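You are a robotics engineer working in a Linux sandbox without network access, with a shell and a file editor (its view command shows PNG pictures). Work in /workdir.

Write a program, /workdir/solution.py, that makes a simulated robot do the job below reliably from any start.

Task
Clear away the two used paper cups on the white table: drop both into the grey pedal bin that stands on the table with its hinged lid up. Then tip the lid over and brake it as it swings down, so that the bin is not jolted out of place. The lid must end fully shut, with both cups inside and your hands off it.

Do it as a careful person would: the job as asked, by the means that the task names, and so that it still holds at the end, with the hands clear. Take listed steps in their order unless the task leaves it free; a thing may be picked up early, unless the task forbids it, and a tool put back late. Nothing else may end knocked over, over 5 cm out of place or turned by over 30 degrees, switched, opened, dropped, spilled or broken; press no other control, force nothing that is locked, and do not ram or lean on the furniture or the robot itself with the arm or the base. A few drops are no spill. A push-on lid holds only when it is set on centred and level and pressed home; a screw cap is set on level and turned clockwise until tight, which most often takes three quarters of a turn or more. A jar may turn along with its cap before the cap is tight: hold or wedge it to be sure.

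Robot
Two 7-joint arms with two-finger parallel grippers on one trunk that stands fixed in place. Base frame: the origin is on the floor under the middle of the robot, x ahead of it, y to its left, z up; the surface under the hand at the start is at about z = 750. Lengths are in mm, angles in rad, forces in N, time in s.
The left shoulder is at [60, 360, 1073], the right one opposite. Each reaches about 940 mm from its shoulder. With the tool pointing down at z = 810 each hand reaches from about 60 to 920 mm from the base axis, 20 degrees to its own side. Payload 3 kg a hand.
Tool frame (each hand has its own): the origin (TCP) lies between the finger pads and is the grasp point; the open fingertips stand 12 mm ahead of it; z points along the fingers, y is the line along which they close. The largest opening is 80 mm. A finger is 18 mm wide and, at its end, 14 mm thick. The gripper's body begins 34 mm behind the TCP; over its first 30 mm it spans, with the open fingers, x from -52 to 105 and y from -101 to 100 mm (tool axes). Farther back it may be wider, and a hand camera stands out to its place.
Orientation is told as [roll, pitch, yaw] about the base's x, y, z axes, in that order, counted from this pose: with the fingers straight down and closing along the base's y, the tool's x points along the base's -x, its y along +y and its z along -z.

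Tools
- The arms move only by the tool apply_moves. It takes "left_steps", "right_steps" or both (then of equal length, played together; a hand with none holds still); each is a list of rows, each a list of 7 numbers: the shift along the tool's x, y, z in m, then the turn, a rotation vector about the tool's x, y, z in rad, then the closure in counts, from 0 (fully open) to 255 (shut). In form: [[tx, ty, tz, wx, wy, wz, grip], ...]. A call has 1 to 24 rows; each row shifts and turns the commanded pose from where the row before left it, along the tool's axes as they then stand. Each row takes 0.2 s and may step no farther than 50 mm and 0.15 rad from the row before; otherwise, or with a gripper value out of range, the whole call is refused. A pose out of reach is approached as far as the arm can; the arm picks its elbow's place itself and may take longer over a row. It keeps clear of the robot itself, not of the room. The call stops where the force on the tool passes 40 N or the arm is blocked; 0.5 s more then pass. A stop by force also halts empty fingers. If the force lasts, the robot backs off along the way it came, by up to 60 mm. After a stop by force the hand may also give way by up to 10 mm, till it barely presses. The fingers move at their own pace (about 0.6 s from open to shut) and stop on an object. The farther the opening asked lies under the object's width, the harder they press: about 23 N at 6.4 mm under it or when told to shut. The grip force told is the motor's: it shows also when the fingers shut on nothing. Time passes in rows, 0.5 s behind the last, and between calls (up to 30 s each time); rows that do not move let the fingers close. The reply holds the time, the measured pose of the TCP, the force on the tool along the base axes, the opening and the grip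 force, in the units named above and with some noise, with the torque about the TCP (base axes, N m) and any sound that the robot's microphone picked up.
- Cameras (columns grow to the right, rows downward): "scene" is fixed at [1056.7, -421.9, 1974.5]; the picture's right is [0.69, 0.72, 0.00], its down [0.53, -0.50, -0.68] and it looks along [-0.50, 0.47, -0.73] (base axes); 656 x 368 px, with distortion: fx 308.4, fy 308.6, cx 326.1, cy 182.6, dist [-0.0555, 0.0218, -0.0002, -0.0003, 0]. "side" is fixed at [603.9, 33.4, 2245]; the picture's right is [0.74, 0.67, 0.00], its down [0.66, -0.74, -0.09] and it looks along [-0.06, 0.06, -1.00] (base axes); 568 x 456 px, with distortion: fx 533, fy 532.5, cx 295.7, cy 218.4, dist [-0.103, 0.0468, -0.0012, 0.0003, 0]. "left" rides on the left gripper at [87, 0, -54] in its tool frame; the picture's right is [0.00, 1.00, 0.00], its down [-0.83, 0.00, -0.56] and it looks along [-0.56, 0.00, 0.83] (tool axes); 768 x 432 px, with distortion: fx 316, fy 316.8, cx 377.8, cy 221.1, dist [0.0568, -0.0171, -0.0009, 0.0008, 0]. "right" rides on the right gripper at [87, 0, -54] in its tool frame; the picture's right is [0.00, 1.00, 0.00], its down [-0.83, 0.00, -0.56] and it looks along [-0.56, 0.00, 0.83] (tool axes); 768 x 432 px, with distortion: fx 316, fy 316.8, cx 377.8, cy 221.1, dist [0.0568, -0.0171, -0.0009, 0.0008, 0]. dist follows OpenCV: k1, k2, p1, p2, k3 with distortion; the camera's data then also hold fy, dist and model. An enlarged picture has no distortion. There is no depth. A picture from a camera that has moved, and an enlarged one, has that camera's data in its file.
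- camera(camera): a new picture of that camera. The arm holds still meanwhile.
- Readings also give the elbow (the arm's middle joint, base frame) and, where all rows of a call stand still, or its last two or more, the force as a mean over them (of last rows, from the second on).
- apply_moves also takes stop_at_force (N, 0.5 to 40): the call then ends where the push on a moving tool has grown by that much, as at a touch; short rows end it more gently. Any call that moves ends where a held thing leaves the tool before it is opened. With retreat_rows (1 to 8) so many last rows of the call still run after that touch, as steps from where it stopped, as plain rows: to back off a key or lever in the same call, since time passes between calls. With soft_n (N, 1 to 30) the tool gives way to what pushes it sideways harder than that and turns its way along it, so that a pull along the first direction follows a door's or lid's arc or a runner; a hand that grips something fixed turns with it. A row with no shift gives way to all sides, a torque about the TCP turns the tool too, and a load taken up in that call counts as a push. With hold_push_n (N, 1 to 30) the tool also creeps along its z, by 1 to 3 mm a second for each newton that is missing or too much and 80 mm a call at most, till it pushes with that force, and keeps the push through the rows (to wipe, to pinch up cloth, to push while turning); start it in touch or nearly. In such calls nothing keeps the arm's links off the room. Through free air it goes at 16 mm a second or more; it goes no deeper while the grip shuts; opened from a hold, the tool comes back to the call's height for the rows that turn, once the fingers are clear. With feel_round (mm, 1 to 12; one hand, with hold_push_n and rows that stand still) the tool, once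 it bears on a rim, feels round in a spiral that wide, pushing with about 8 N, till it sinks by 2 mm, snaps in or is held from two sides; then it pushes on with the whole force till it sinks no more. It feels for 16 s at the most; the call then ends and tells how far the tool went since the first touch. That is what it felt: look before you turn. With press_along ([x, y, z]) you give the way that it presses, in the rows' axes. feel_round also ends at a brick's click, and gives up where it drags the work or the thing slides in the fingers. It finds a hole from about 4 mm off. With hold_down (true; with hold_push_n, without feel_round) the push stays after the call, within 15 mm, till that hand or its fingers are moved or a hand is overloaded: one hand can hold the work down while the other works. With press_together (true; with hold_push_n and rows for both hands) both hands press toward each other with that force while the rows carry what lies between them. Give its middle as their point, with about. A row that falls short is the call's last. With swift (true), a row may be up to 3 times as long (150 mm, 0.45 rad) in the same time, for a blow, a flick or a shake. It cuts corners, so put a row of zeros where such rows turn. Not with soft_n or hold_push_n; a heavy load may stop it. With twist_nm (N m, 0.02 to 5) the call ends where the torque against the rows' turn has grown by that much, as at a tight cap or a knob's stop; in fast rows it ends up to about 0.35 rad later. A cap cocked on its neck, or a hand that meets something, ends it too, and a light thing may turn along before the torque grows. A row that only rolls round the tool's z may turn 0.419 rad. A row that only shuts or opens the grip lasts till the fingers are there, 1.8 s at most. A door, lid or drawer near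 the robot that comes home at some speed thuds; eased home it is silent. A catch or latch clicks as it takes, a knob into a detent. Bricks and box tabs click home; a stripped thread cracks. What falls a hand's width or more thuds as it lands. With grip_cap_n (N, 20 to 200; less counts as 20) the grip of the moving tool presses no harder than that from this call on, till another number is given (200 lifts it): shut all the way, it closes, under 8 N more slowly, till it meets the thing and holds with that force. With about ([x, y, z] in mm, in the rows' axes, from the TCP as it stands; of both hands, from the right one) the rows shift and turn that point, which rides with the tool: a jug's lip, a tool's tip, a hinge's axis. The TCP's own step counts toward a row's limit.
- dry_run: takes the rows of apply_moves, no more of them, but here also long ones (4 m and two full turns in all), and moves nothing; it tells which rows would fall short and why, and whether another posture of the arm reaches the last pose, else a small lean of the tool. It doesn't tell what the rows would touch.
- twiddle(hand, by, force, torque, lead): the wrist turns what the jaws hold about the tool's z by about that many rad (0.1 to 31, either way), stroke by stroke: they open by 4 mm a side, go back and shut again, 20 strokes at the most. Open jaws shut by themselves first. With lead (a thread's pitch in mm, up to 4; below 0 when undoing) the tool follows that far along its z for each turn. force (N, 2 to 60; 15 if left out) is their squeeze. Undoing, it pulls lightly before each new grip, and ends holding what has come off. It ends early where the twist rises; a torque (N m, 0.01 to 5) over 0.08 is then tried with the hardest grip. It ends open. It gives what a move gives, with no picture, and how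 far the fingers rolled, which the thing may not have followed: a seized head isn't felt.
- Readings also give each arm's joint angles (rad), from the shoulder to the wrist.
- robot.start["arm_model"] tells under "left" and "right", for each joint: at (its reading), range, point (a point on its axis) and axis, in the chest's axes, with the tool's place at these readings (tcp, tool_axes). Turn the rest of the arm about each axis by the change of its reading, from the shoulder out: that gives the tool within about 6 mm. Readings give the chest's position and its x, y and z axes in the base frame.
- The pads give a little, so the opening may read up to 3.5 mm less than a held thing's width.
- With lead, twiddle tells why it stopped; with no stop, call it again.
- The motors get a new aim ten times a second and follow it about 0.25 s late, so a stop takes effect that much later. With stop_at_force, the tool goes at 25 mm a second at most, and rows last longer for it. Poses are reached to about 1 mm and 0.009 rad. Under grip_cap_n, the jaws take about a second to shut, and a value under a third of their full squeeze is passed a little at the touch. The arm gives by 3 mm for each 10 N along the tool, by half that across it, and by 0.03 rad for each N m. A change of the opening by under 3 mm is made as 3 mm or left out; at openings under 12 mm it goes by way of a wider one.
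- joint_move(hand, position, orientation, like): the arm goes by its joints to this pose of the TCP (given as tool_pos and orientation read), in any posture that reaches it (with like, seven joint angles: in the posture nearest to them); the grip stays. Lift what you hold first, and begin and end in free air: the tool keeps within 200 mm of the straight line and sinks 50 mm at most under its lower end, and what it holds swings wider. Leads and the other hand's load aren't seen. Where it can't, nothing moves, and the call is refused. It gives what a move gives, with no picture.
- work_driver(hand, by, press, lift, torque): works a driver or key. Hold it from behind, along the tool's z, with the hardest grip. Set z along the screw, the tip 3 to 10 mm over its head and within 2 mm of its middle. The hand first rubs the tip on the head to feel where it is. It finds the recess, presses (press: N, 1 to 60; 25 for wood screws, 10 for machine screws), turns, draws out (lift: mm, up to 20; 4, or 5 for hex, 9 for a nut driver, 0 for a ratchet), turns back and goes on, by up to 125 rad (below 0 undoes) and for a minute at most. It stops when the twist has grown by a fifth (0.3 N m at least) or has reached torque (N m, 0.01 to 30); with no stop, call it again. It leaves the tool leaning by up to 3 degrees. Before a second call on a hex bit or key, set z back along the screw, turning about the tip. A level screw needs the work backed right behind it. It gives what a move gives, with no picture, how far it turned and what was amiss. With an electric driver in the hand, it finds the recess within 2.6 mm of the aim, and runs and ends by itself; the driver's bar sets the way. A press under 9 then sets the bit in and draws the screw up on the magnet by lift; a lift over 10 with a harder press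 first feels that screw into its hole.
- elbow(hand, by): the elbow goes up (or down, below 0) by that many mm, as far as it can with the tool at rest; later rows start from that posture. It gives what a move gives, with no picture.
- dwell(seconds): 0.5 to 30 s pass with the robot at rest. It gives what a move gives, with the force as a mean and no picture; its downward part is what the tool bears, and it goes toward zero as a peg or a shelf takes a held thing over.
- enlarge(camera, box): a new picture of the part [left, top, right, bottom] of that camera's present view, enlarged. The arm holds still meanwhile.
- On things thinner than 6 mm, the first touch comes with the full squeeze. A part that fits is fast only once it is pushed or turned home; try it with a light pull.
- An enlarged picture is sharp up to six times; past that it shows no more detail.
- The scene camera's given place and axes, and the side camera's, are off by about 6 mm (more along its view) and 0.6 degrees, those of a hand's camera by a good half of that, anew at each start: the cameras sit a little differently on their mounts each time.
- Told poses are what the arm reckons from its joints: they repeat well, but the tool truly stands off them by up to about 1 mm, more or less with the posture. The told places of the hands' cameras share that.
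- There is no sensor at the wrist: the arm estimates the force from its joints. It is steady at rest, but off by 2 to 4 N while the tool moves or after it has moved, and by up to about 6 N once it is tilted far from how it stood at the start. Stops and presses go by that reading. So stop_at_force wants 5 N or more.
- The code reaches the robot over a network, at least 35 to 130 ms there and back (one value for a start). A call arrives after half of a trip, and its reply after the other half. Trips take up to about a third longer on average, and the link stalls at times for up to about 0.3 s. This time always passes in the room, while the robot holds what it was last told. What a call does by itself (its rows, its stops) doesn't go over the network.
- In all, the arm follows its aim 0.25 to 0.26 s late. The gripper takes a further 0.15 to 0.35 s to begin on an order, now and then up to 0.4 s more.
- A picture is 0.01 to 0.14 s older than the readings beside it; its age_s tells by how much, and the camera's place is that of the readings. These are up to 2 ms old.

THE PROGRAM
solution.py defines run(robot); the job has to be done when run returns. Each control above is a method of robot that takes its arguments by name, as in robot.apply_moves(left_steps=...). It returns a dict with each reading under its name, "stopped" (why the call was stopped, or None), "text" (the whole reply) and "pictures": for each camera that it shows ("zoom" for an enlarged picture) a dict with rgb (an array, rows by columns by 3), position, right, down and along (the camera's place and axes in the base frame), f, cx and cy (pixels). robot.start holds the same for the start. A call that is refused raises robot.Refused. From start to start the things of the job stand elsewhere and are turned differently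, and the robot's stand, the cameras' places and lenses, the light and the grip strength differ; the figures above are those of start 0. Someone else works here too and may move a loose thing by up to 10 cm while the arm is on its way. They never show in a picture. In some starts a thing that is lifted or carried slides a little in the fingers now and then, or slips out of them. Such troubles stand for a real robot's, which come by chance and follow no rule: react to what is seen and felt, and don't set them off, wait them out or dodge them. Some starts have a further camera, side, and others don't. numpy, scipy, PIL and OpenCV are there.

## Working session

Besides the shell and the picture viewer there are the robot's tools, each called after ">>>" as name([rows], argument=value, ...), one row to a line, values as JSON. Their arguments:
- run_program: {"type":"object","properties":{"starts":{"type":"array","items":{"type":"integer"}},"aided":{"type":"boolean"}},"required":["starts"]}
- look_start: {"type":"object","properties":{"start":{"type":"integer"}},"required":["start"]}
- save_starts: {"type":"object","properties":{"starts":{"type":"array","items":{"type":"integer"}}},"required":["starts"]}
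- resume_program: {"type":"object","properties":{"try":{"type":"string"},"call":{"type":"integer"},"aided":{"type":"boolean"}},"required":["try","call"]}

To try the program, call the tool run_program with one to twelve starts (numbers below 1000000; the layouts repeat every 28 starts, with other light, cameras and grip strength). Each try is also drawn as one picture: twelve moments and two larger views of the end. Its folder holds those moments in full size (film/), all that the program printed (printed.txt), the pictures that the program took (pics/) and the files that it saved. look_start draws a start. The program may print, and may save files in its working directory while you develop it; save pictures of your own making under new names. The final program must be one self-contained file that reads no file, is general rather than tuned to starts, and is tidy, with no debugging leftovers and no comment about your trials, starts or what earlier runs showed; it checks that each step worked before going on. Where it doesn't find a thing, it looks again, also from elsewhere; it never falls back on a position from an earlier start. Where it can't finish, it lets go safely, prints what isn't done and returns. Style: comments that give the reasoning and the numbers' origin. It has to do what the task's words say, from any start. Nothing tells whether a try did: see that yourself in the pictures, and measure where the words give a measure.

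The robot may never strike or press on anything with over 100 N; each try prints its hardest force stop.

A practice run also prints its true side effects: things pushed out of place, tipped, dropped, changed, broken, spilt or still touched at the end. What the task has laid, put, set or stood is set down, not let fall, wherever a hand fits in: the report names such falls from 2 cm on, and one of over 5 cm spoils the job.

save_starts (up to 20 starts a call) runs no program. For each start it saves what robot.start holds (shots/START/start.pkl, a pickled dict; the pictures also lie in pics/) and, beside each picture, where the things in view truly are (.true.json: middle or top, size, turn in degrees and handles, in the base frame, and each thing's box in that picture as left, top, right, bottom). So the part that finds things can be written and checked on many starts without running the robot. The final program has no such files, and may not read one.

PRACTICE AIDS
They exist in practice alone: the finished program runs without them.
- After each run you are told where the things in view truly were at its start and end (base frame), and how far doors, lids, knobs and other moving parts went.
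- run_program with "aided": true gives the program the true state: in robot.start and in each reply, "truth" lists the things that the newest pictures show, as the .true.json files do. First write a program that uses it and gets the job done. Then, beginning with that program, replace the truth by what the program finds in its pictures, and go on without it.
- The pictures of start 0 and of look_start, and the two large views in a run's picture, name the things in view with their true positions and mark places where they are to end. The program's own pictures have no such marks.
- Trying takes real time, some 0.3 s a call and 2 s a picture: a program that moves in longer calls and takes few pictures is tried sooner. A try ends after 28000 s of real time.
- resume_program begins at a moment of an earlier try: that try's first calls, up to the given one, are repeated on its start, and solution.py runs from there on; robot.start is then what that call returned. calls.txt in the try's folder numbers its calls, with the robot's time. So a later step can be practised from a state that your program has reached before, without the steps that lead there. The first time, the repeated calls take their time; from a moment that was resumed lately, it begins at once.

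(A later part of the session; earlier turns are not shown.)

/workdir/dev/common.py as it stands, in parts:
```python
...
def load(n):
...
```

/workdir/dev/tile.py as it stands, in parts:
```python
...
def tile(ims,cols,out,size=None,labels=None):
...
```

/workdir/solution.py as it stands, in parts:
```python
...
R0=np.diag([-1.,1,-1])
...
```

View /workdir/dev/t.png

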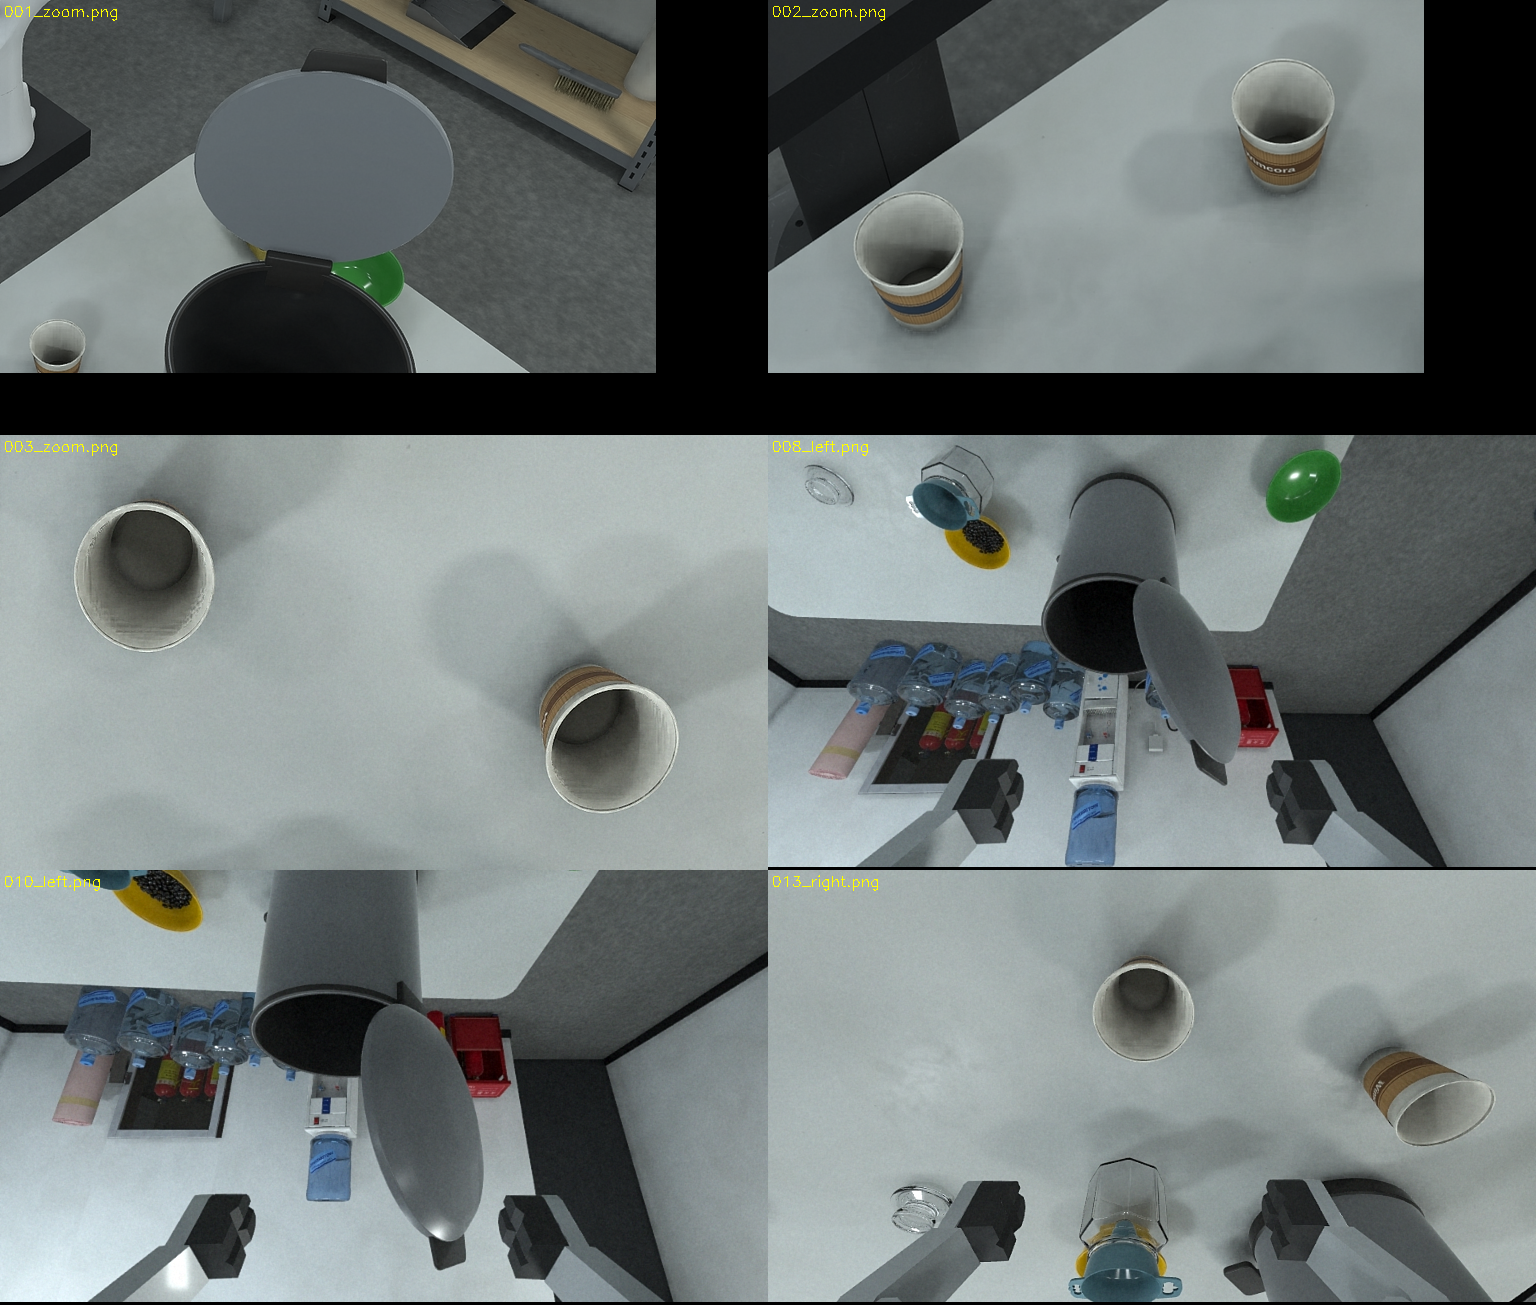

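```bash
cd /workdir/dev; cat > kin.py <<'E'
import numpy as np
from scipy.spatial.transform import Rotation
UP=np.array([0.,0,1])
TOOL_DOWN=np.diag([-1.,1,-1])
def unit(v):
    v=np.asarray(v,float); return v/np.maximum(np.linalg.norm(v,axis=-1,keepdims=True),1e-12)
def dot(a,b): return (a*b).sum(-1)
def turn(axis,angle):
    x,y,z=axis; K=np.array([[0,-z,y],[z,0,-x],[-y,x,0]]); a=np.asarray(angle,float)[...,None,None]
    return np.eye(3)+np.sin(a)*K+(1-np.cos(a))*(K@K)
def app(R,v): return (R@np.asarray(v)[...,None])[...,0]
def frame(z,x):
    z=unit(z); x=unit(x-z*dot(np.asarray(x,float),z)[...,None]); return np.stack([x,np.cross(z,x),z],-1)
def rpy(R): return Rotation.from_matrix(R@TOOL_DOWN).as_euler('xyz').tolist()
def from_rpy(a): return Rotation.from_euler('xyz',a).as_matrix()@TOOL_DOWN
def angle_about(axis,a,b):
    return np.arctan2(dot(np.cross(a,b),axis),dot(a,b)-dot(a,axis)*dot(b,axis))
def two_turns(w1,w2,p,q,sign):
    """turn(w1,a) turn(w2,b) p = q"""
    c=w1@w2; al=(dot(q,w1)-c*dot(p,w2))/(1-c*c); be=(dot(p,w2)-c*dot(q,w1))/(1-c*c)
    g2=(dot(p,p)-al**2-be**2-2*al*be*c)/(1-c*c)
    m=al[...,None]*w1+be[...,None]*w2+(sign*np.sqrt(np.maximum(g2,0)))[...,None]*np.cross(w1,w2)
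    return angle_about(w1,m,q),angle_about(w2,p,m),g2>=0
class Kin:
    def __init__(s,start,hand):
        m=start['arm_model'][hand]; C=np.array(start['chest axes']).T; o=np.array(start['chest position'])
        s.q0=np.array(m['at']); s.lo,s.hi=np.array(m['range']).T
        s.P=np.array(m['point'])@C.T+o; s.A=unit(np.array(m['axis'])@C.T)
        s.p0=C@m['tcp']+o; ax=np.array(m['tool_axes'])@C.T; s.R0=frame(ax[2],ax[0])
    def links(s,q):
        q=np.asarray(q); R=np.eye(3); t=np.zeros(3); out=[]
        for j in range(7):
            Rj=turn(s.A[j],q[...,j]-s.q0[j]); t=t+app(R,s.P[j]-Rj@s.P[j]); R=R@Rj; out.append((R,t))
        return out
    def fk(s,q):
        R,t=s.links(q)[6]; return R@s.p0+t,R@s.R0
    def ik(s,p,R,q7):
        S,E,W=s.P[0],s.P[3],s.P[4]; A=s.A
        G=R@s.R0.T; R7=turn(A[6],q7-s.q0[6])
        Sl=app(np.swapaxes(G,-1,-2),S-p)+s.p0
        Sl=app(R7,Sl-s.P[6])+s.P[6]-W
        u,v=S-E,W-E; u,v=u-A[3]*(u@A[3]),v-A[3]*(v@A[3])
        c=(u@u+v@v-dot(Sl,Sl))/(2*np.linalg.norm(u)*np.linalg.norm(v)); ok=np.abs(c)<1
        d4=angle_about(A[3],v,u)+np.arccos(np.clip(c,-1,1))*np.sign(-angle_about(A[3],v,u))
        R4=turn(A[3],d4); S4=app(np.swapaxes(R4,-1,-2),S-E)+E-W
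        out=[]
        for s1 in (1,-1):
            d5,d6,ok2=two_turns(A[4],A[5],Sl,S4,s1)
            M=G@np.swapaxes(R4@turn(A[4],d5)@turn(A[5],d6)@R7,-1,-2)
            for s2 in (1,-1):
                d1,d2,ok3=two_turns(A[0],A[1],np.broadcast_to(A[2],Sl.shape),M@A[2],s2)
                d3=angle_about(A[2],A[1],app(np.swapaxes(turn(A[0],d1)@turn(A[1],d2),-1,-2),M@A[1]))
                q=np.stack(np.broadcast_arrays(d1,d2,d3,d4,d5,d6,q7-s.q0[6]),-1)+s.q0
                mid=(s.lo+s.hi)/2; q=(q-mid+np.pi)%(2*np.pi)-np.pi+mid
                out.append(np.where((ok&ok2&ok3)[...,None],q,np.nan))
        return np.stack(out,-2)
E
python3 -c "
from kin import *; from common import *
import pickle
s,t=load(0)
for h,q,p in [('left',[0.15, -0.649, 0.208, 2.217, -0.089, 0.988, 0.382],[480.0, 200.0, 1329.9]),('right',[0.447, -0.37, 0.12, 2.656, 0.063, 0.85, 0.513],[393.8, -148.3, 1000.0])]:
    k=Kin(s,h); P,R=k.fk(q); print(P,p,rpy(R)); print(k.ik(P,R,np.array(q[6])).round(3))
for n in (2,5,12):
  s,t=load(n)
  for h in ('left','right'):
    k=Kin(s,h); Q=np.random.uniform(k.lo,k.hi,(2000,7)); P,R=k.fk(Q); X=k.ik(P,R,Q[:,6]); e=np.nanmin(np.nan_to_num(np.abs(X-Q[:,None]).max(-1),nan=9),1); print((e<0.02).mean(), (e[Q[:,3]>.55]<.02).mean(), s[h+'_joint angles'])
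# triangulate robot features
def ray(c,uv):
    K=np.array([[c['f'],0,c['cx']],[0,c.get('fy',c['f']),c['cy']],[0,0,1]])
    x=cv2.undistortPoints(np.array([[uv]],float),K,np.array(c.get('dist',np.zeros(5))))[0,0]
    return unit(x[0]*c['right']+x[1]*c['down']+c['along'])
def onz(c,uv,z):
    d=ray(c,uv); return c['position']+d*(z-c['position'][2])/d[2]
s,t=load(0); c=s['pictures']['side']
for uv in [(90,98),(285,47),(57,296),(255,22)]: print(onz(c,uv,740))
c=s['pictures']['scene']
for uv in [(230,183),(334,169),(178,277),(143,245)]: print(onz(c,uv,740))
def tri(L):
    A=0;b=0
    for n,uv in L:
        c=load(n)[0]['pictures']['scene']; d=ray(c,uv); M=np.eye(3)-np.outer(d,d); A=A+M;b=b+M@c['position']
    return np.linalg.solve(A,b)
print('head',tri([(5,(176,52)),(12,(302,55)),(14,(168,64)),(21,(72,64)),(7,(511,60))]))
"

```

```text
[ 480.12318394  200.22048697 1329.60558684] [480.0, 200.0, 1329.9] [-0.0009931500208724426, -0.6094703772072928, 0.001300017776310682]
[[ 0.15  -0.649  0.208  2.217 -0.089  0.988  0.382]
 [-2.992  0.649 -2.934  2.217 -0.089  0.988  0.382]
 [-2.956 -1.824 -0.187  2.217 -3.052  2.938  0.382]
 [ 0.185  1.824  2.954  2.217 -3.052  2.938  0.382]]
[ 393.90377842 -147.62295967 1000.36183546] [393.8, -148.3, 1000.0] [0.005663968125748474, -0.0014646031792810987, 0.004153690661583812]
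[[-2.549 -2.686  0.014  2.656  3.078  3.107  0.513]
 [ 0.593  2.686 -3.128  2.656  3.078  3.107  0.513]
 [ 0.447 -0.37   0.12   2.656  0.063  0.85   0.513]
 [-2.695  0.37  -3.022  2.656  0.063  0.85   0.513]]
0.876 0.9935972060535506 [0.0, -0.099, 0.0, 1.58, 0.0, 1.663, 0.0]
0.8665 0.9906268306971294 [0.447, -0.03, 0.312, 0.782, 0.014, 2.389, 0.771]
0.868 0.9917355371900827 [0.49, -0.255, 0.133, 1.042, 0.045, 2.353, 0.651]
0.878 0.9953134153485648 [0.023, -0.099, -0.021, 1.578, -0.002, 1.663, 0.002]
0.868 0.9900642898889538 [0.113, -0.545, 0.019, 1.271, 0.012, 2.419, 0.136]
0.855 0.9869358669833729 [0.052, -0.101, -0.049, 1.58, -0.005, 1.663, 0.003]
[-173.38168587   -8.03486295  740.        ]
[154.44056394 487.95431557 740.        ]
[ 156.62252039 -490.88625861  740.        ]
[ 35.47706847 486.86119594 740.        ]
[-146.98104872   -7.8367049   740.        ]
[169.90443277 484.68950635 740.        ]
[ 180.39800545 -470.96500284  740.        ]
[ -84.89204722 -520.62797612  740.        ]
head [-118.22172902    4.55211496 1561.09859481]
```

```bash
cd /workdir; (cat dev/kin.py; cat <<'E'
import pickle
def project(c,P):
    d=np.asarray(P,float)-c['position']; z=d@c['along']; x=d@c['right']/z; y=d@c['down']/z
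    k1,k2,p1,p2,_=c.get('dist',np.zeros(5)); r2=x*x+y*y; g=1+k1*r2+k2*r2*r2
    return np.stack([c['f']*(x*g+2*p1*x*y+p2*(r2+2*x*x))+c['cx'],c.get('fy',c['f'])*(y*g+p1*(r2+2*y*y)+2*p2*x*y)+c['cy']],-1)
def run(robot):
    log=[]; st={'r':robot.start}
    K={h:Kin(robot.start,h) for h in ('left','right')}
    def zoom(cam,P,rad,tag):
        r=robot.camera(camera=cam); c=r['pictures'][cam]; log.append((tag+'_full',r))
        u=project(c,P); w=rad*c['f']/((np.array(P)-c['position'])@c['along']); H,W=c['rgb'].shape[:2]
        box=[int(max(0,u[0]-w)),int(max(0,u[1]-w)),int(min(W,u[0]+w)),int(min(H,u[1]+w))]
        try: log.append((tag,robot.enlarge(camera=cam,box=box)))
        except robot.Refused as e: print(tag,box,e)
    def go(h,p,R):
        q=np.array(st['r'][h+'_joint angles']); k=K[h]
        X=k.ik(np.array(p,float),R,np.linspace(k.lo[6],k.hi[6],300)).reshape(-1,7); X=X[((X>k.lo+.1)&(X<k.hi-.1)).all(1)]
        if not len(X): print('no ik',p); return False
        x=X[np.argmin(np.linalg.norm(X-q,axis=1))]
        try: r=robot.joint_move(hand=h,position=list(map(float,p)),orientation=rpy(R),like=x.tolist())
        except robot.Refused as e: print('refused',p,e); return False
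        print(h,r['clock']-st['r']['clock'],x.round(3),r[h+'_joint angles'],r['stopped']); st['r']=r; return True
    def look(h,cam,at,x):
        a=unit(np.array(at,float)-cam); F=frame(a,np.array(x,float)); R=F@turn([0,1,0],0.5957)
        return go(h,np.array(cam)-R@[87,0,-54],R)
    zoom('scene',[319,-104,1590],170,'hand'); zoom('side',[300,0,1590],300,'hand_top')
    piv=np.array([720,251,1099.]); ax=unit([-0.83,-0.56,0]); f=unit([0.56,-0.83,0]); tab=piv+[0,0,255]-f*12
    zoom('left',[319,-104,1590],200,'x')
    go('right',[330,-330,1500],TOOL_DOWN)
    for i,cam in enumerate([piv+ax*330+[0,0,300]-f*12, piv+ax*330+[0,0,130]-f*12, piv+ax*300+[0,0,330]-f*200,piv+ax*300+[0,0,330]+f*150]):
        if look('left',cam,piv+[0,0,130],[0,0,-1]):
            zoom('left',tab,70,f'tab{i}'); zoom('left',piv,90,f'hinge{i}'); zoom('left',piv+[0,0,130],170,f'lid{i}')
    go('left',[300,400,1500],TOOL_DOWN)
    for i,cam in enumerate([piv+f*400+[0,0,300]+ax*100,piv+f*400+[0,0,100]+ax*100]):
        if look('right',cam,piv+[0,0,100],[0,0,-1]):
            zoom('right',tab,70,f'rtab{i}'); zoom('right',piv+f*120,150,f'rrim{i}'); zoom('right',piv+[0,0,130],170,f'rlid{i}')
    go('right',[400,-200,1400],TOOL_DOWN)
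    if look('left',np.array([350,200,1400.]),[400,-200,1450],[0,0,-1]): zoom('left',[400,-200,1480],160,'hand2')
    # elbow drift under Cartesian rows
    go('right',[400,-200,1200],TOOL_DOWN)
    for rows in ([[0,-0.04,0,0,0,0,0]]*8,[[0,0.04,0,0,0,0,0]]*8,[[0,0,0,0,0,0.1,0]]*10,[[0,0,0,0,0,-0.1,0]]*10):
        r=robot.apply_moves(right_steps=rows); print(r['clock'],r['right_joint angles'],r['right_elbow'],r['right_tool_pos'])
    r=robot.elbow(hand='right',by=-100); print(r['clock'],r['right_joint angles'],r['right_elbow'],r['right_tool_pos'])
    for rows in ([[0,0,0,0,0,0,0]]*8,[[0,0,0.005,0,0,0,0]]*8,[[0,0,-0.005,0,0,0,0]]*8,[[0,-0.04,0,0,0,0,0]]*8,[[0,0.04,0,0,0,0,0]]*8):
        r=robot.apply_moves(right_steps=rows); print(r['clock'],r['right_joint angles'],r['right_elbow'],r['right_tool_pos'])
    st['r']=r
    for i in range(3): go('right',[400,-200,1200+20*i],TOOL_DOWN)
    pickle.dump(log,open('log.pkl','wb'))
E
) > solution.py
```

```text
(no output)
```

>>> run_program(starts=[0])

```text
start 0: the program ran to its end; ended at 47 s after 45 calls; force stops 0; side effects: none; picture: runs/004_start0/film.png
truly, at the start (base frame, mm): paper cup middle [394.0, -148.0, 793.0], turned -152.0 degrees; bin top [790.0, 147.0, 774.0], turned 34.0 degrees; paper cup middle [487.0, 112.0, 793.0], turned 24.0 degrees; pedal bin lid middle [708.0, 270.0, 1224.0], turned to 94.0 degrees (shut 0.0, open 94.0)
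truly, at the end (base frame, mm): paper cup middle [394.0, -148.0, 793.0], turned -152.0 degrees; bin top [790.0, 147.0, 774.0], turned 34.0 degrees; paper cup middle [487.0, 112.0, 793.0], turned 24.0 degrees; pedal bin lid middle [708.0, 270.0, 1224.0], turned to 94.0 degrees (shut 0.0, open 94.0)
truly, parts that move: pedal bin lid turns from 0 (shut) to 94 (open) degrees: 94 at the start, 94 to 94 on the way, 94 at the end
 0.316] [0.616, -0.452, -0.246, 1.285, -0.14, 2.29, 0.302] None
left 1.9 [ 0.412 -0.168  0.192  1.532 -0.423  1.563  1.12 ] [0.393, -0.168, 0.209, 1.529, -0.421, 1.567, 1.115] None
left 3.0 [ 0.354 -0.36   0.323  2.152 -0.903  1.124  1.56 ] [0.363, -0.36, 0.318, 2.152, -0.909, 1.126, 1.56] None
left 3.3000000000000007 [ 0.679 -0.582 -0.199  1.854 -0.328  1.442  0.469] [0.63, -0.576, -0.171, 1.854, -0.3, 1.436, 0.447] None
no ik [ 605.16500415   47.42887099 1416.93705648]
left 3.299999999999999 [ 0.606 -0.555 -0.311  1.326 -0.226  2.336  0.181] [0.611, -0.56, -0.312, 1.328, -0.227, 2.332, 0.183] None
no ik [ 825.86871385  -40.32667358 1395.72072068]
no ik [ 828.88467672  -48.62591892 1240.71599743]
right 1.4000000000000004 [ 0.671 -0.397 -0.154  1.607 -0.063  1.927  0.507] [0.627, -0.394, -0.122, 1.607, -0.052, 1.929, 0.492] None
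refused [ 360.8738127   113.00949836 1452.90947762] it found no way there; nothing moved
right 2.1000000000000014 [ 0.599 -0.585 -0.122  2.3   -0.068  1.424  0.507] [0.579, -0.585, -0.105, 2.3, -0.061, 1.424, 0.504] None
19.9 [0.379, -0.738, -0.59, 2.281, -0.382, 1.513, -0.056] [-73.8, -461.8, 1353.0] [399.2, -520.4, 1200.1]
22.9 [0.574, -0.586, -0.105, 2.302, -0.059, 1.424, 0.499] [-25.0, -425.0, 1381.8] [399.7, -201.0, 1200.2]
26.3 [0.363, -0.581, 0.059, 2.299, 0.031, 1.424, 1.408] [-40.1, -393.0, 1382.1] [399.5, -199.9, 1200.3]
28.9 [0.585, -0.585, -0.11, 2.299, -0.063, 1.426, 0.497] [-23.0, -426.0, 1382.0] [399.6, -199.9, 1200.3]
31.2 [1.714, -1.025, -0.792, 2.243, -0.663, 1.717, 1.115] [153.0, -588.9, 1287.0] [399.9, -199.7, 1200.1]
33.5 [1.712, -1.023, -0.792, 2.243, -0.661, 1.717, 1.112] [152.0, -589.1, 1287.0] [399.8, -200.1, 1200.1]
35.7 [1.7, -1.059, -0.845, 2.34, -0.712, 1.648, 1.131] [153.1, -598.9, 1276.1] [400.4, -199.9, 1159.8]
38.0 [1.712, -1.021, -0.792, 2.241, -0.661, 1.717, 1.112] [152.0, -588.8, 1287.1] [400.1, -200.1, 1200.5]
40.3 [1.292, -1.454, -0.778, 2.178, -0.944, 2.11, 0.555] [31.1, -671.2, 1168.0] [400.0, -519.9, 1200.2]
43.3 [1.719, -1.033, -0.794, 2.243, -0.668, 1.724, 1.117] [154.1, -590.1, 1285.1] [399.8, -201.0, 1200.0]
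right 1.7000000000000028 [ 1.722 -1.031 -0.796  2.241 -0.669  1.723  1.12 ] [1.785, -1.084, -0.808, 2.232, -0.709, 1.768, 1.166] None
right 0.8999999999999986 [ 1.797 -1.065 -0.787  2.18  -0.69   1.802  1.158] [1.785, -1.056, -0.785, 2.182, -0.682, 1.794, 1.15] None
right 1.0 [ 1.793 -1.028 -0.766  2.126 -0.66   1.826  1.139] [1.806, -1.038, -0.766, 2.126, -0.668, 1.836, 1.148] None
```

```bash
cd /workdir/dev; cat > proj.py <<'E'
from kin import *
def project(c,P):
    d=np.asarray(P,float)-c['position']; z=d@c['along']; x=d@c['right']/z; y=d@c['down']/z
    k1,k2,p1,p2,_=c.get('dist',np.zeros(5)); r2=x*x+y*y; g=1+k1*r2+k2*r2*r2
    return np.stack([c['f']*(x*g+2*p1*x*y+p2*(r2+2*x*x))+c['cx'],c.get('fy',c['f'])*(y*g+p1*(r2+2*y*y)+2*p2*x*y)+c['cy']],-1)
E
python3 -c "
import pickle; from tile import *
L=dict(pickle.load(open('../runs/004_start0/log.pkl','rb'))); print([k for k in L if 'full' not in k]); print({k:v for k,v in L['tab0'].items() if k!='pictures'})
ks=['hand','hand_top','tab0','tab1','tab2','hinge0','hinge1','lid0','lid1']
tile([np.clip(L[k]['pictures']['zoom']['rgb'][:,:,::-1]*1.3,0,255).astype('uint8') for k in ks],3,'t.png',labels=ks)
for k in ks: print(k,L[k]['pictures']['zoom']['rgb'].shape,L[k]['pictures']['zoom']['f'])
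"
```

```text
['hand', 'hand_top', 'tab0', 'hinge0', 'lid0', 'tab1', 'hinge1', 'lid1', 'tab2', 'hinge2', 'lid2']
{'stopped': None, 'text': '3.15 times; it has an f, cx and cy of its own', '3.15 times; it has an f, cx and cy of its own': ''}
hand (373, 656, 3) 842.2
hand_top (453, 568, 3) 639.6
tab0 (435, 768, 3) 996.1
tab1 (435, 768, 3) 1042.2
tab2 (435, 768, 3) 1084.6
hinge0 (435, 768, 3) 1051.7
hinge1 (435, 768, 3) 818.3
lid0 (435, 768, 3) 480.6
lid1 (435, 768, 3) 428.6
```

View /workdir/dev/t.png

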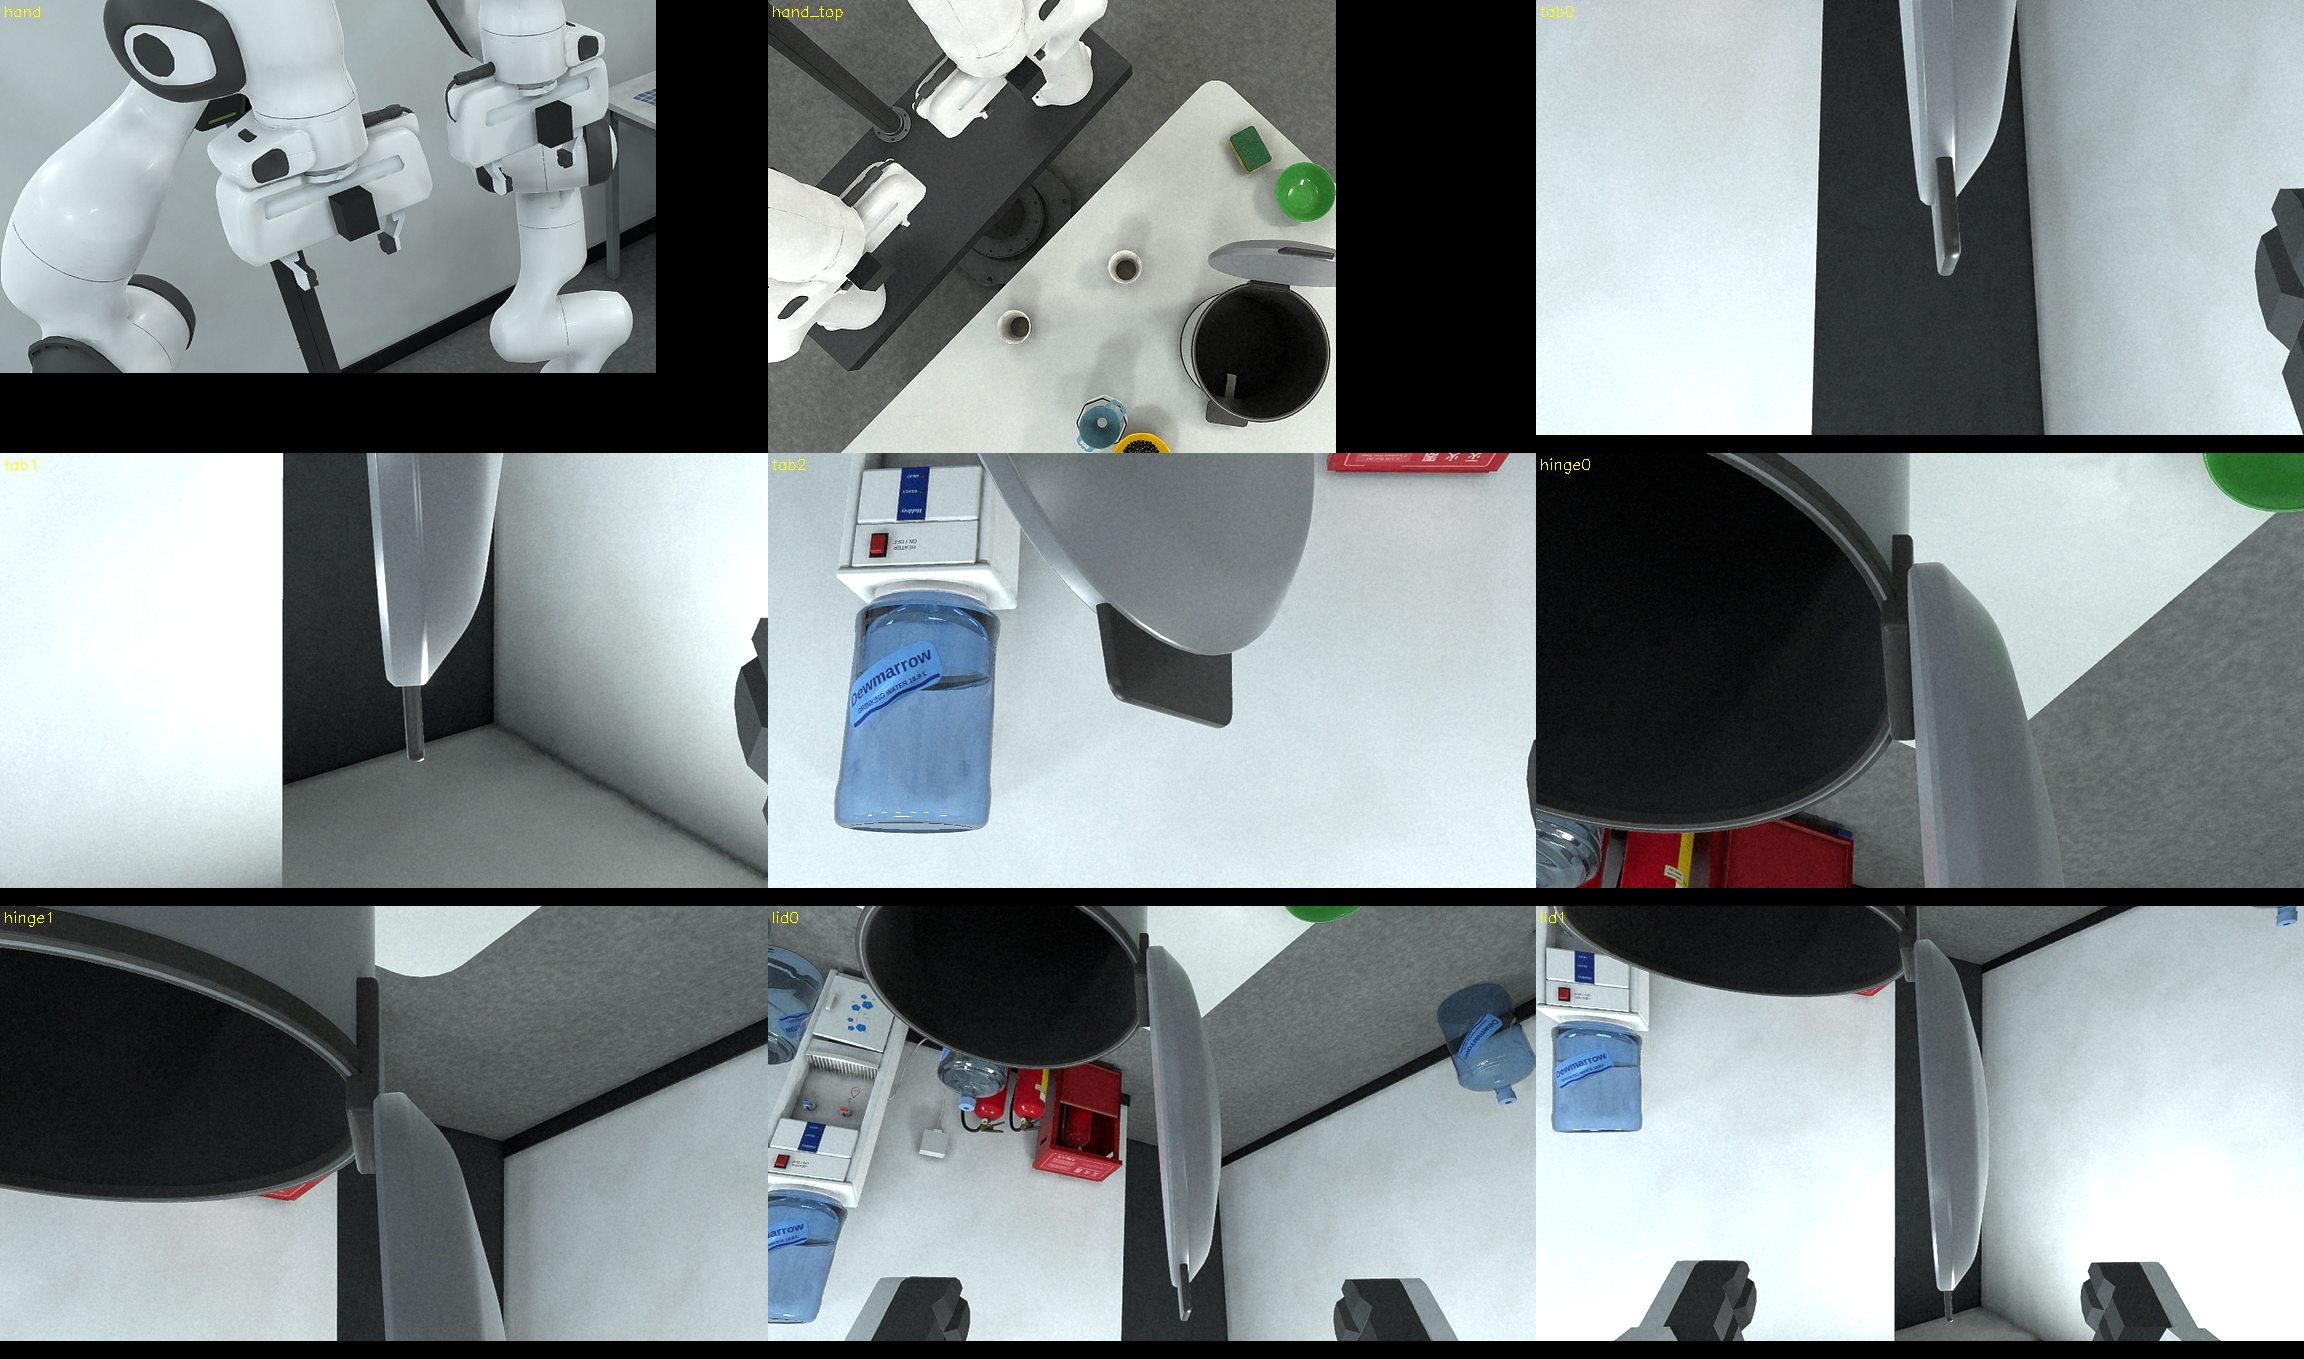

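```bash
cd /workdir/dev; cat > meas.py <<'E'
import pickle,cv2; from tile import *; from proj import *; from common import *
L=dict(pickle.load(open('../runs/004_start0/log.pkl','rb')))
ax=unit([-0.829,-0.559,0]); f=unit([0.559,-0.829,0]); C=np.array([790,147,0.]); piv=C-125*f+[0,0,1099]
th=np.radians(94); er=f*np.cos(th)+UP*np.sin(th); en=-f*np.sin(th)+UP*np.cos(th)
def lid(r,s,n): return piv+np.outer(r,er)+np.outer(s,ax)+np.outer(n,en)
a=np.linspace(0,2*np.pi,90); o=np.ones_like(a)
def ring(R,z): return C+np.outer(R*np.cos(a),f)+np.outer(R*np.sin(a),ax)+[0,0,z]
cur=[lid(125+120*np.cos(a),120*np.sin(a),0*o),lid(125+120*np.cos(a),120*np.sin(a),12*o),ring(118,1096),ring(110,1096),ring(118,750),ring(118,770)]
t=np.linspace(0,1,8)
for n in (6,11): cur.append(np.vstack([lid(240+t*32,0*t-35,0*t+n),lid(272+t*0,70*t-35,0*t+n),lid(240+t*32,0*t+35,0*t+n)]))
cur.append(lid(125+120*np.cos(a),0*a,12+16*np.abs(np.sin(a))))
P=dict(pickle.load(open('../runs/003_start0/log.pkl','rb')))
cams=[L[k]['pictures']['zoom'] for k in ['tab1','tab2','lid0','lid1','hinge1']]+[P['zl']['pictures']['zoom']]
ims=[]
for c in cams:
    im=np.clip(c['rgb'][:,:,::-1]*1.3,0,255).astype('uint8').copy()
    for i,k in enumerate(cur):
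        for u in project(c,k): cv2.circle(im,(int(round(u[0])),int(round(u[1]))),1,[(0,0,255),(0,255,0),(255,0,255)][i%3],-1)
    ims.append(im)
tile(ims,2,'t.png')
E
python3 meas.py
```

```text
(no output)
```

View /workdir/dev/t.png

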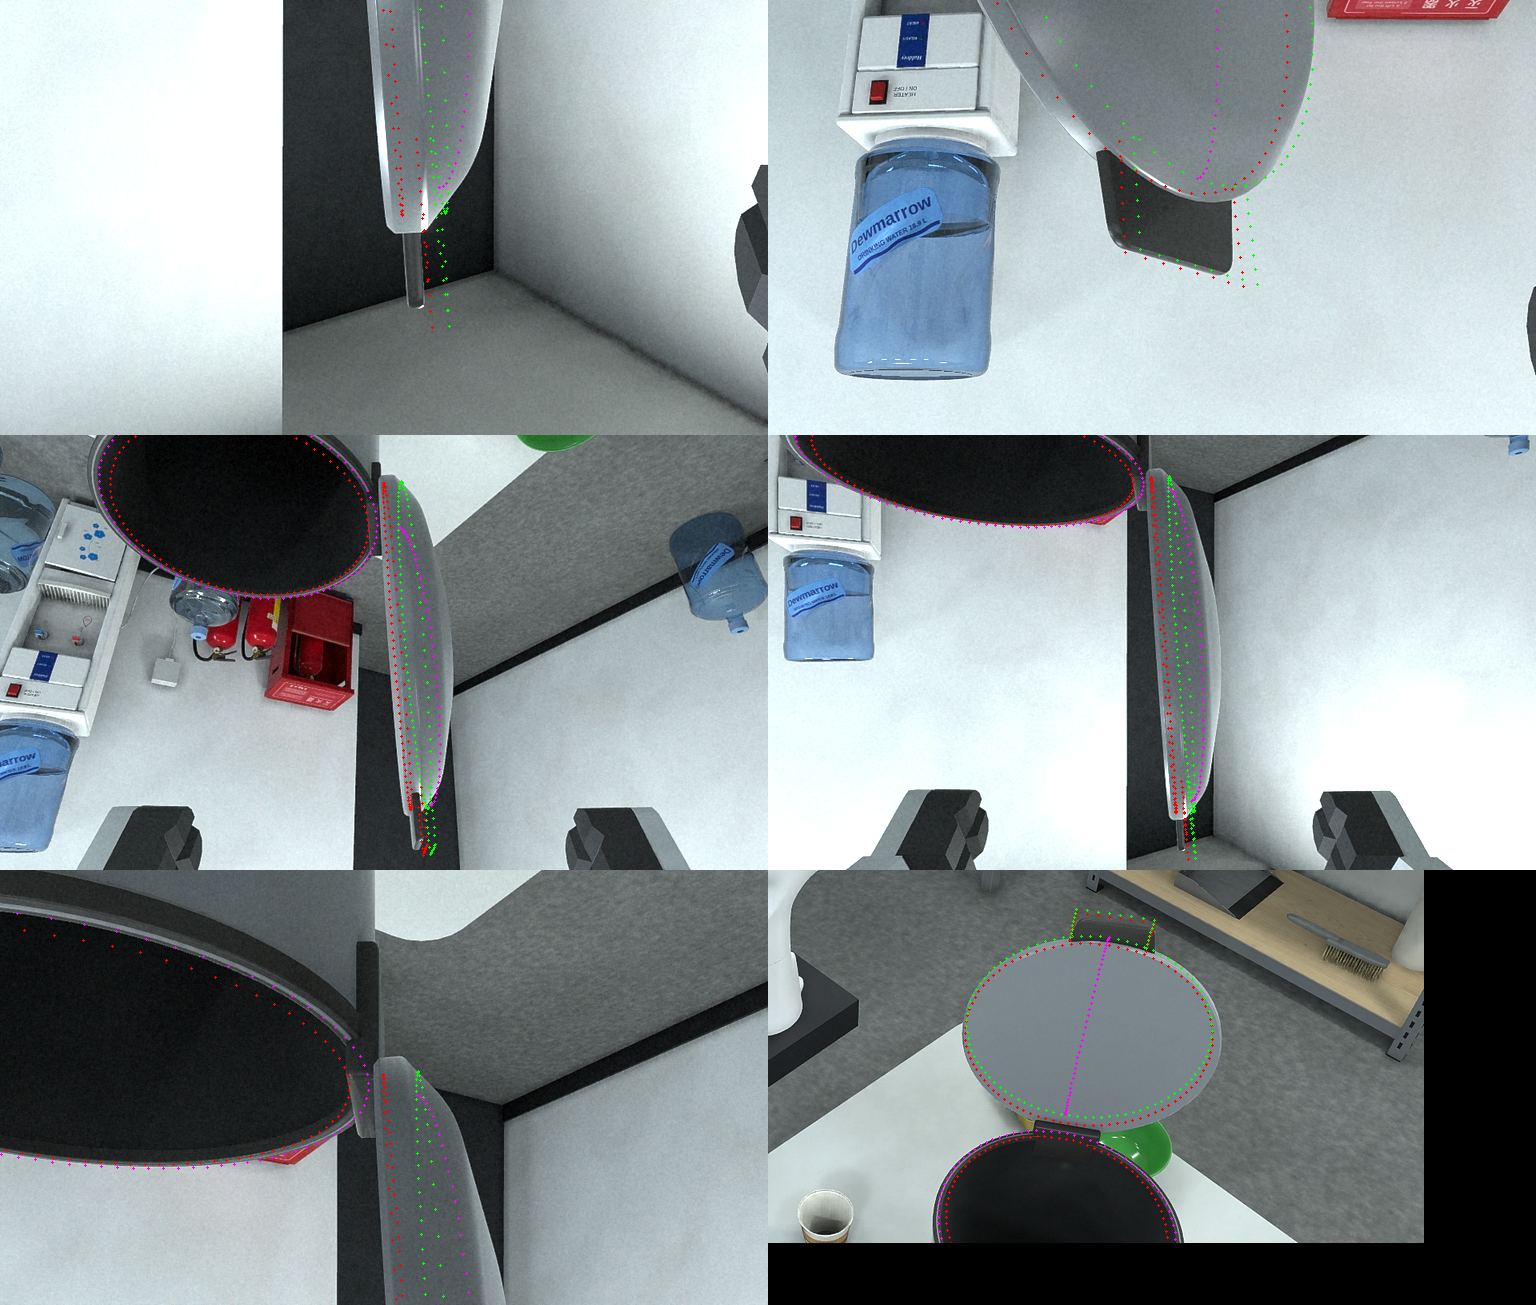

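```bash
cd /workdir/dev; cat > t1.py <<'E'
from proj import *; from common import *; from tile import *
s,t=load(0); k=Kin(s,'right')
def roll(q,dp,dw,n,W):
    q=np.array(q); p,R=k.fk(q)
    for i in range(n):
        p=p+dp; R=Rotation.from_rotvec(dw).as_matrix()@R
        for _ in range(2):
            L=k.links(q); P,Q=k.fk(q)
            J=np.array([np.r_[np.cross(r@k.A[j],P-(r@k.P[j]+tt))/1000,r@k.A[j]] for j,(r,tt) in enumerate(L)]).T
            e=np.r_[(p-P)/1000,Rotation.from_matrix(R@Q.T).as_rotvec()]
            q=q+W*(np.linalg.pinv(J*W)@e)
    return q.round(3)
W=np.ones(7)
print(roll([0.579,-0.585,-0.105,2.3,-0.061,1.424,0.504],[0,-10,0],[0,0,0],32,W),[0.379, -0.738, -0.59, 2.281, -0.382, 1.513, -0.056])
print(roll([0.574, -0.586, -0.105, 2.302, -0.059, 1.424, 0.499],[0,0,0],[0,0,-.05],20,W),[0.363, -0.581, 0.059, 2.299, 0.031, 1.424, 1.408])
print(roll([1.712, -1.021, -0.792, 2.241, -0.661, 1.717, 1.112],[0,-10,0],[0,0,0],32,W),[1.292, -1.454, -0.778, 2.178, -0.944, 2.11, 0.555])
P=dict(pickle.load(open('../runs/003_start0/log.pkl','rb')))
ims=[]
a=np.linspace(0,2*np.pi,30)
for c,xy in [(P['zc']['pictures']['zoom'],(394,-148)),(P['zc']['pictures']['zoom'],(487,112)),(P['cam']['pictures']['right'],(487,112)),(P['cam']['pictures']['right'],(394,-148))]:
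    im=cv2.resize(c['rgb'][:,:,::-1],None,fx=3,fy=3,interpolation=cv2.INTER_CUBIC); u0=(project(c,[*xy,793])*3).astype(int)
    for R,z,col in [(37,835,(0,0,255)),(26,750,(0,255,0)),(29,765,(255,0,0)),(34,815,(255,0,255))]:
        for u in project(c,np.c_[xy[0]+R*np.cos(a),xy[1]+R*np.sin(a),z+0*a]): cv2.circle(im,(int(u[0]*3+1),int(u[1]*3+1)),1,col,-1)
    im=np.pad(im,((240,240),(240,240),(0,0))); ims.append(im[u0[1]:u0[1]+480,u0[0]:u0[0]+480])
tile(ims,4,'t.png')
E
python3 t1.py
```

```text
[ 0.367 -0.735 -0.58   2.283 -0.379  1.509 -0.058] [0.379, -0.738, -0.59, 2.281, -0.382, 1.513, -0.056]
[ 0.356 -0.583  0.061  2.302  0.034  1.423  1.406] [0.363, -0.581, 0.059, 2.299, 0.031, 1.424, 1.408]
[ 1.287 -1.447 -0.778  2.18  -0.944  2.105  0.553] [1.292, -1.454, -0.778, 2.178, -0.944, 2.11, 0.555]
```

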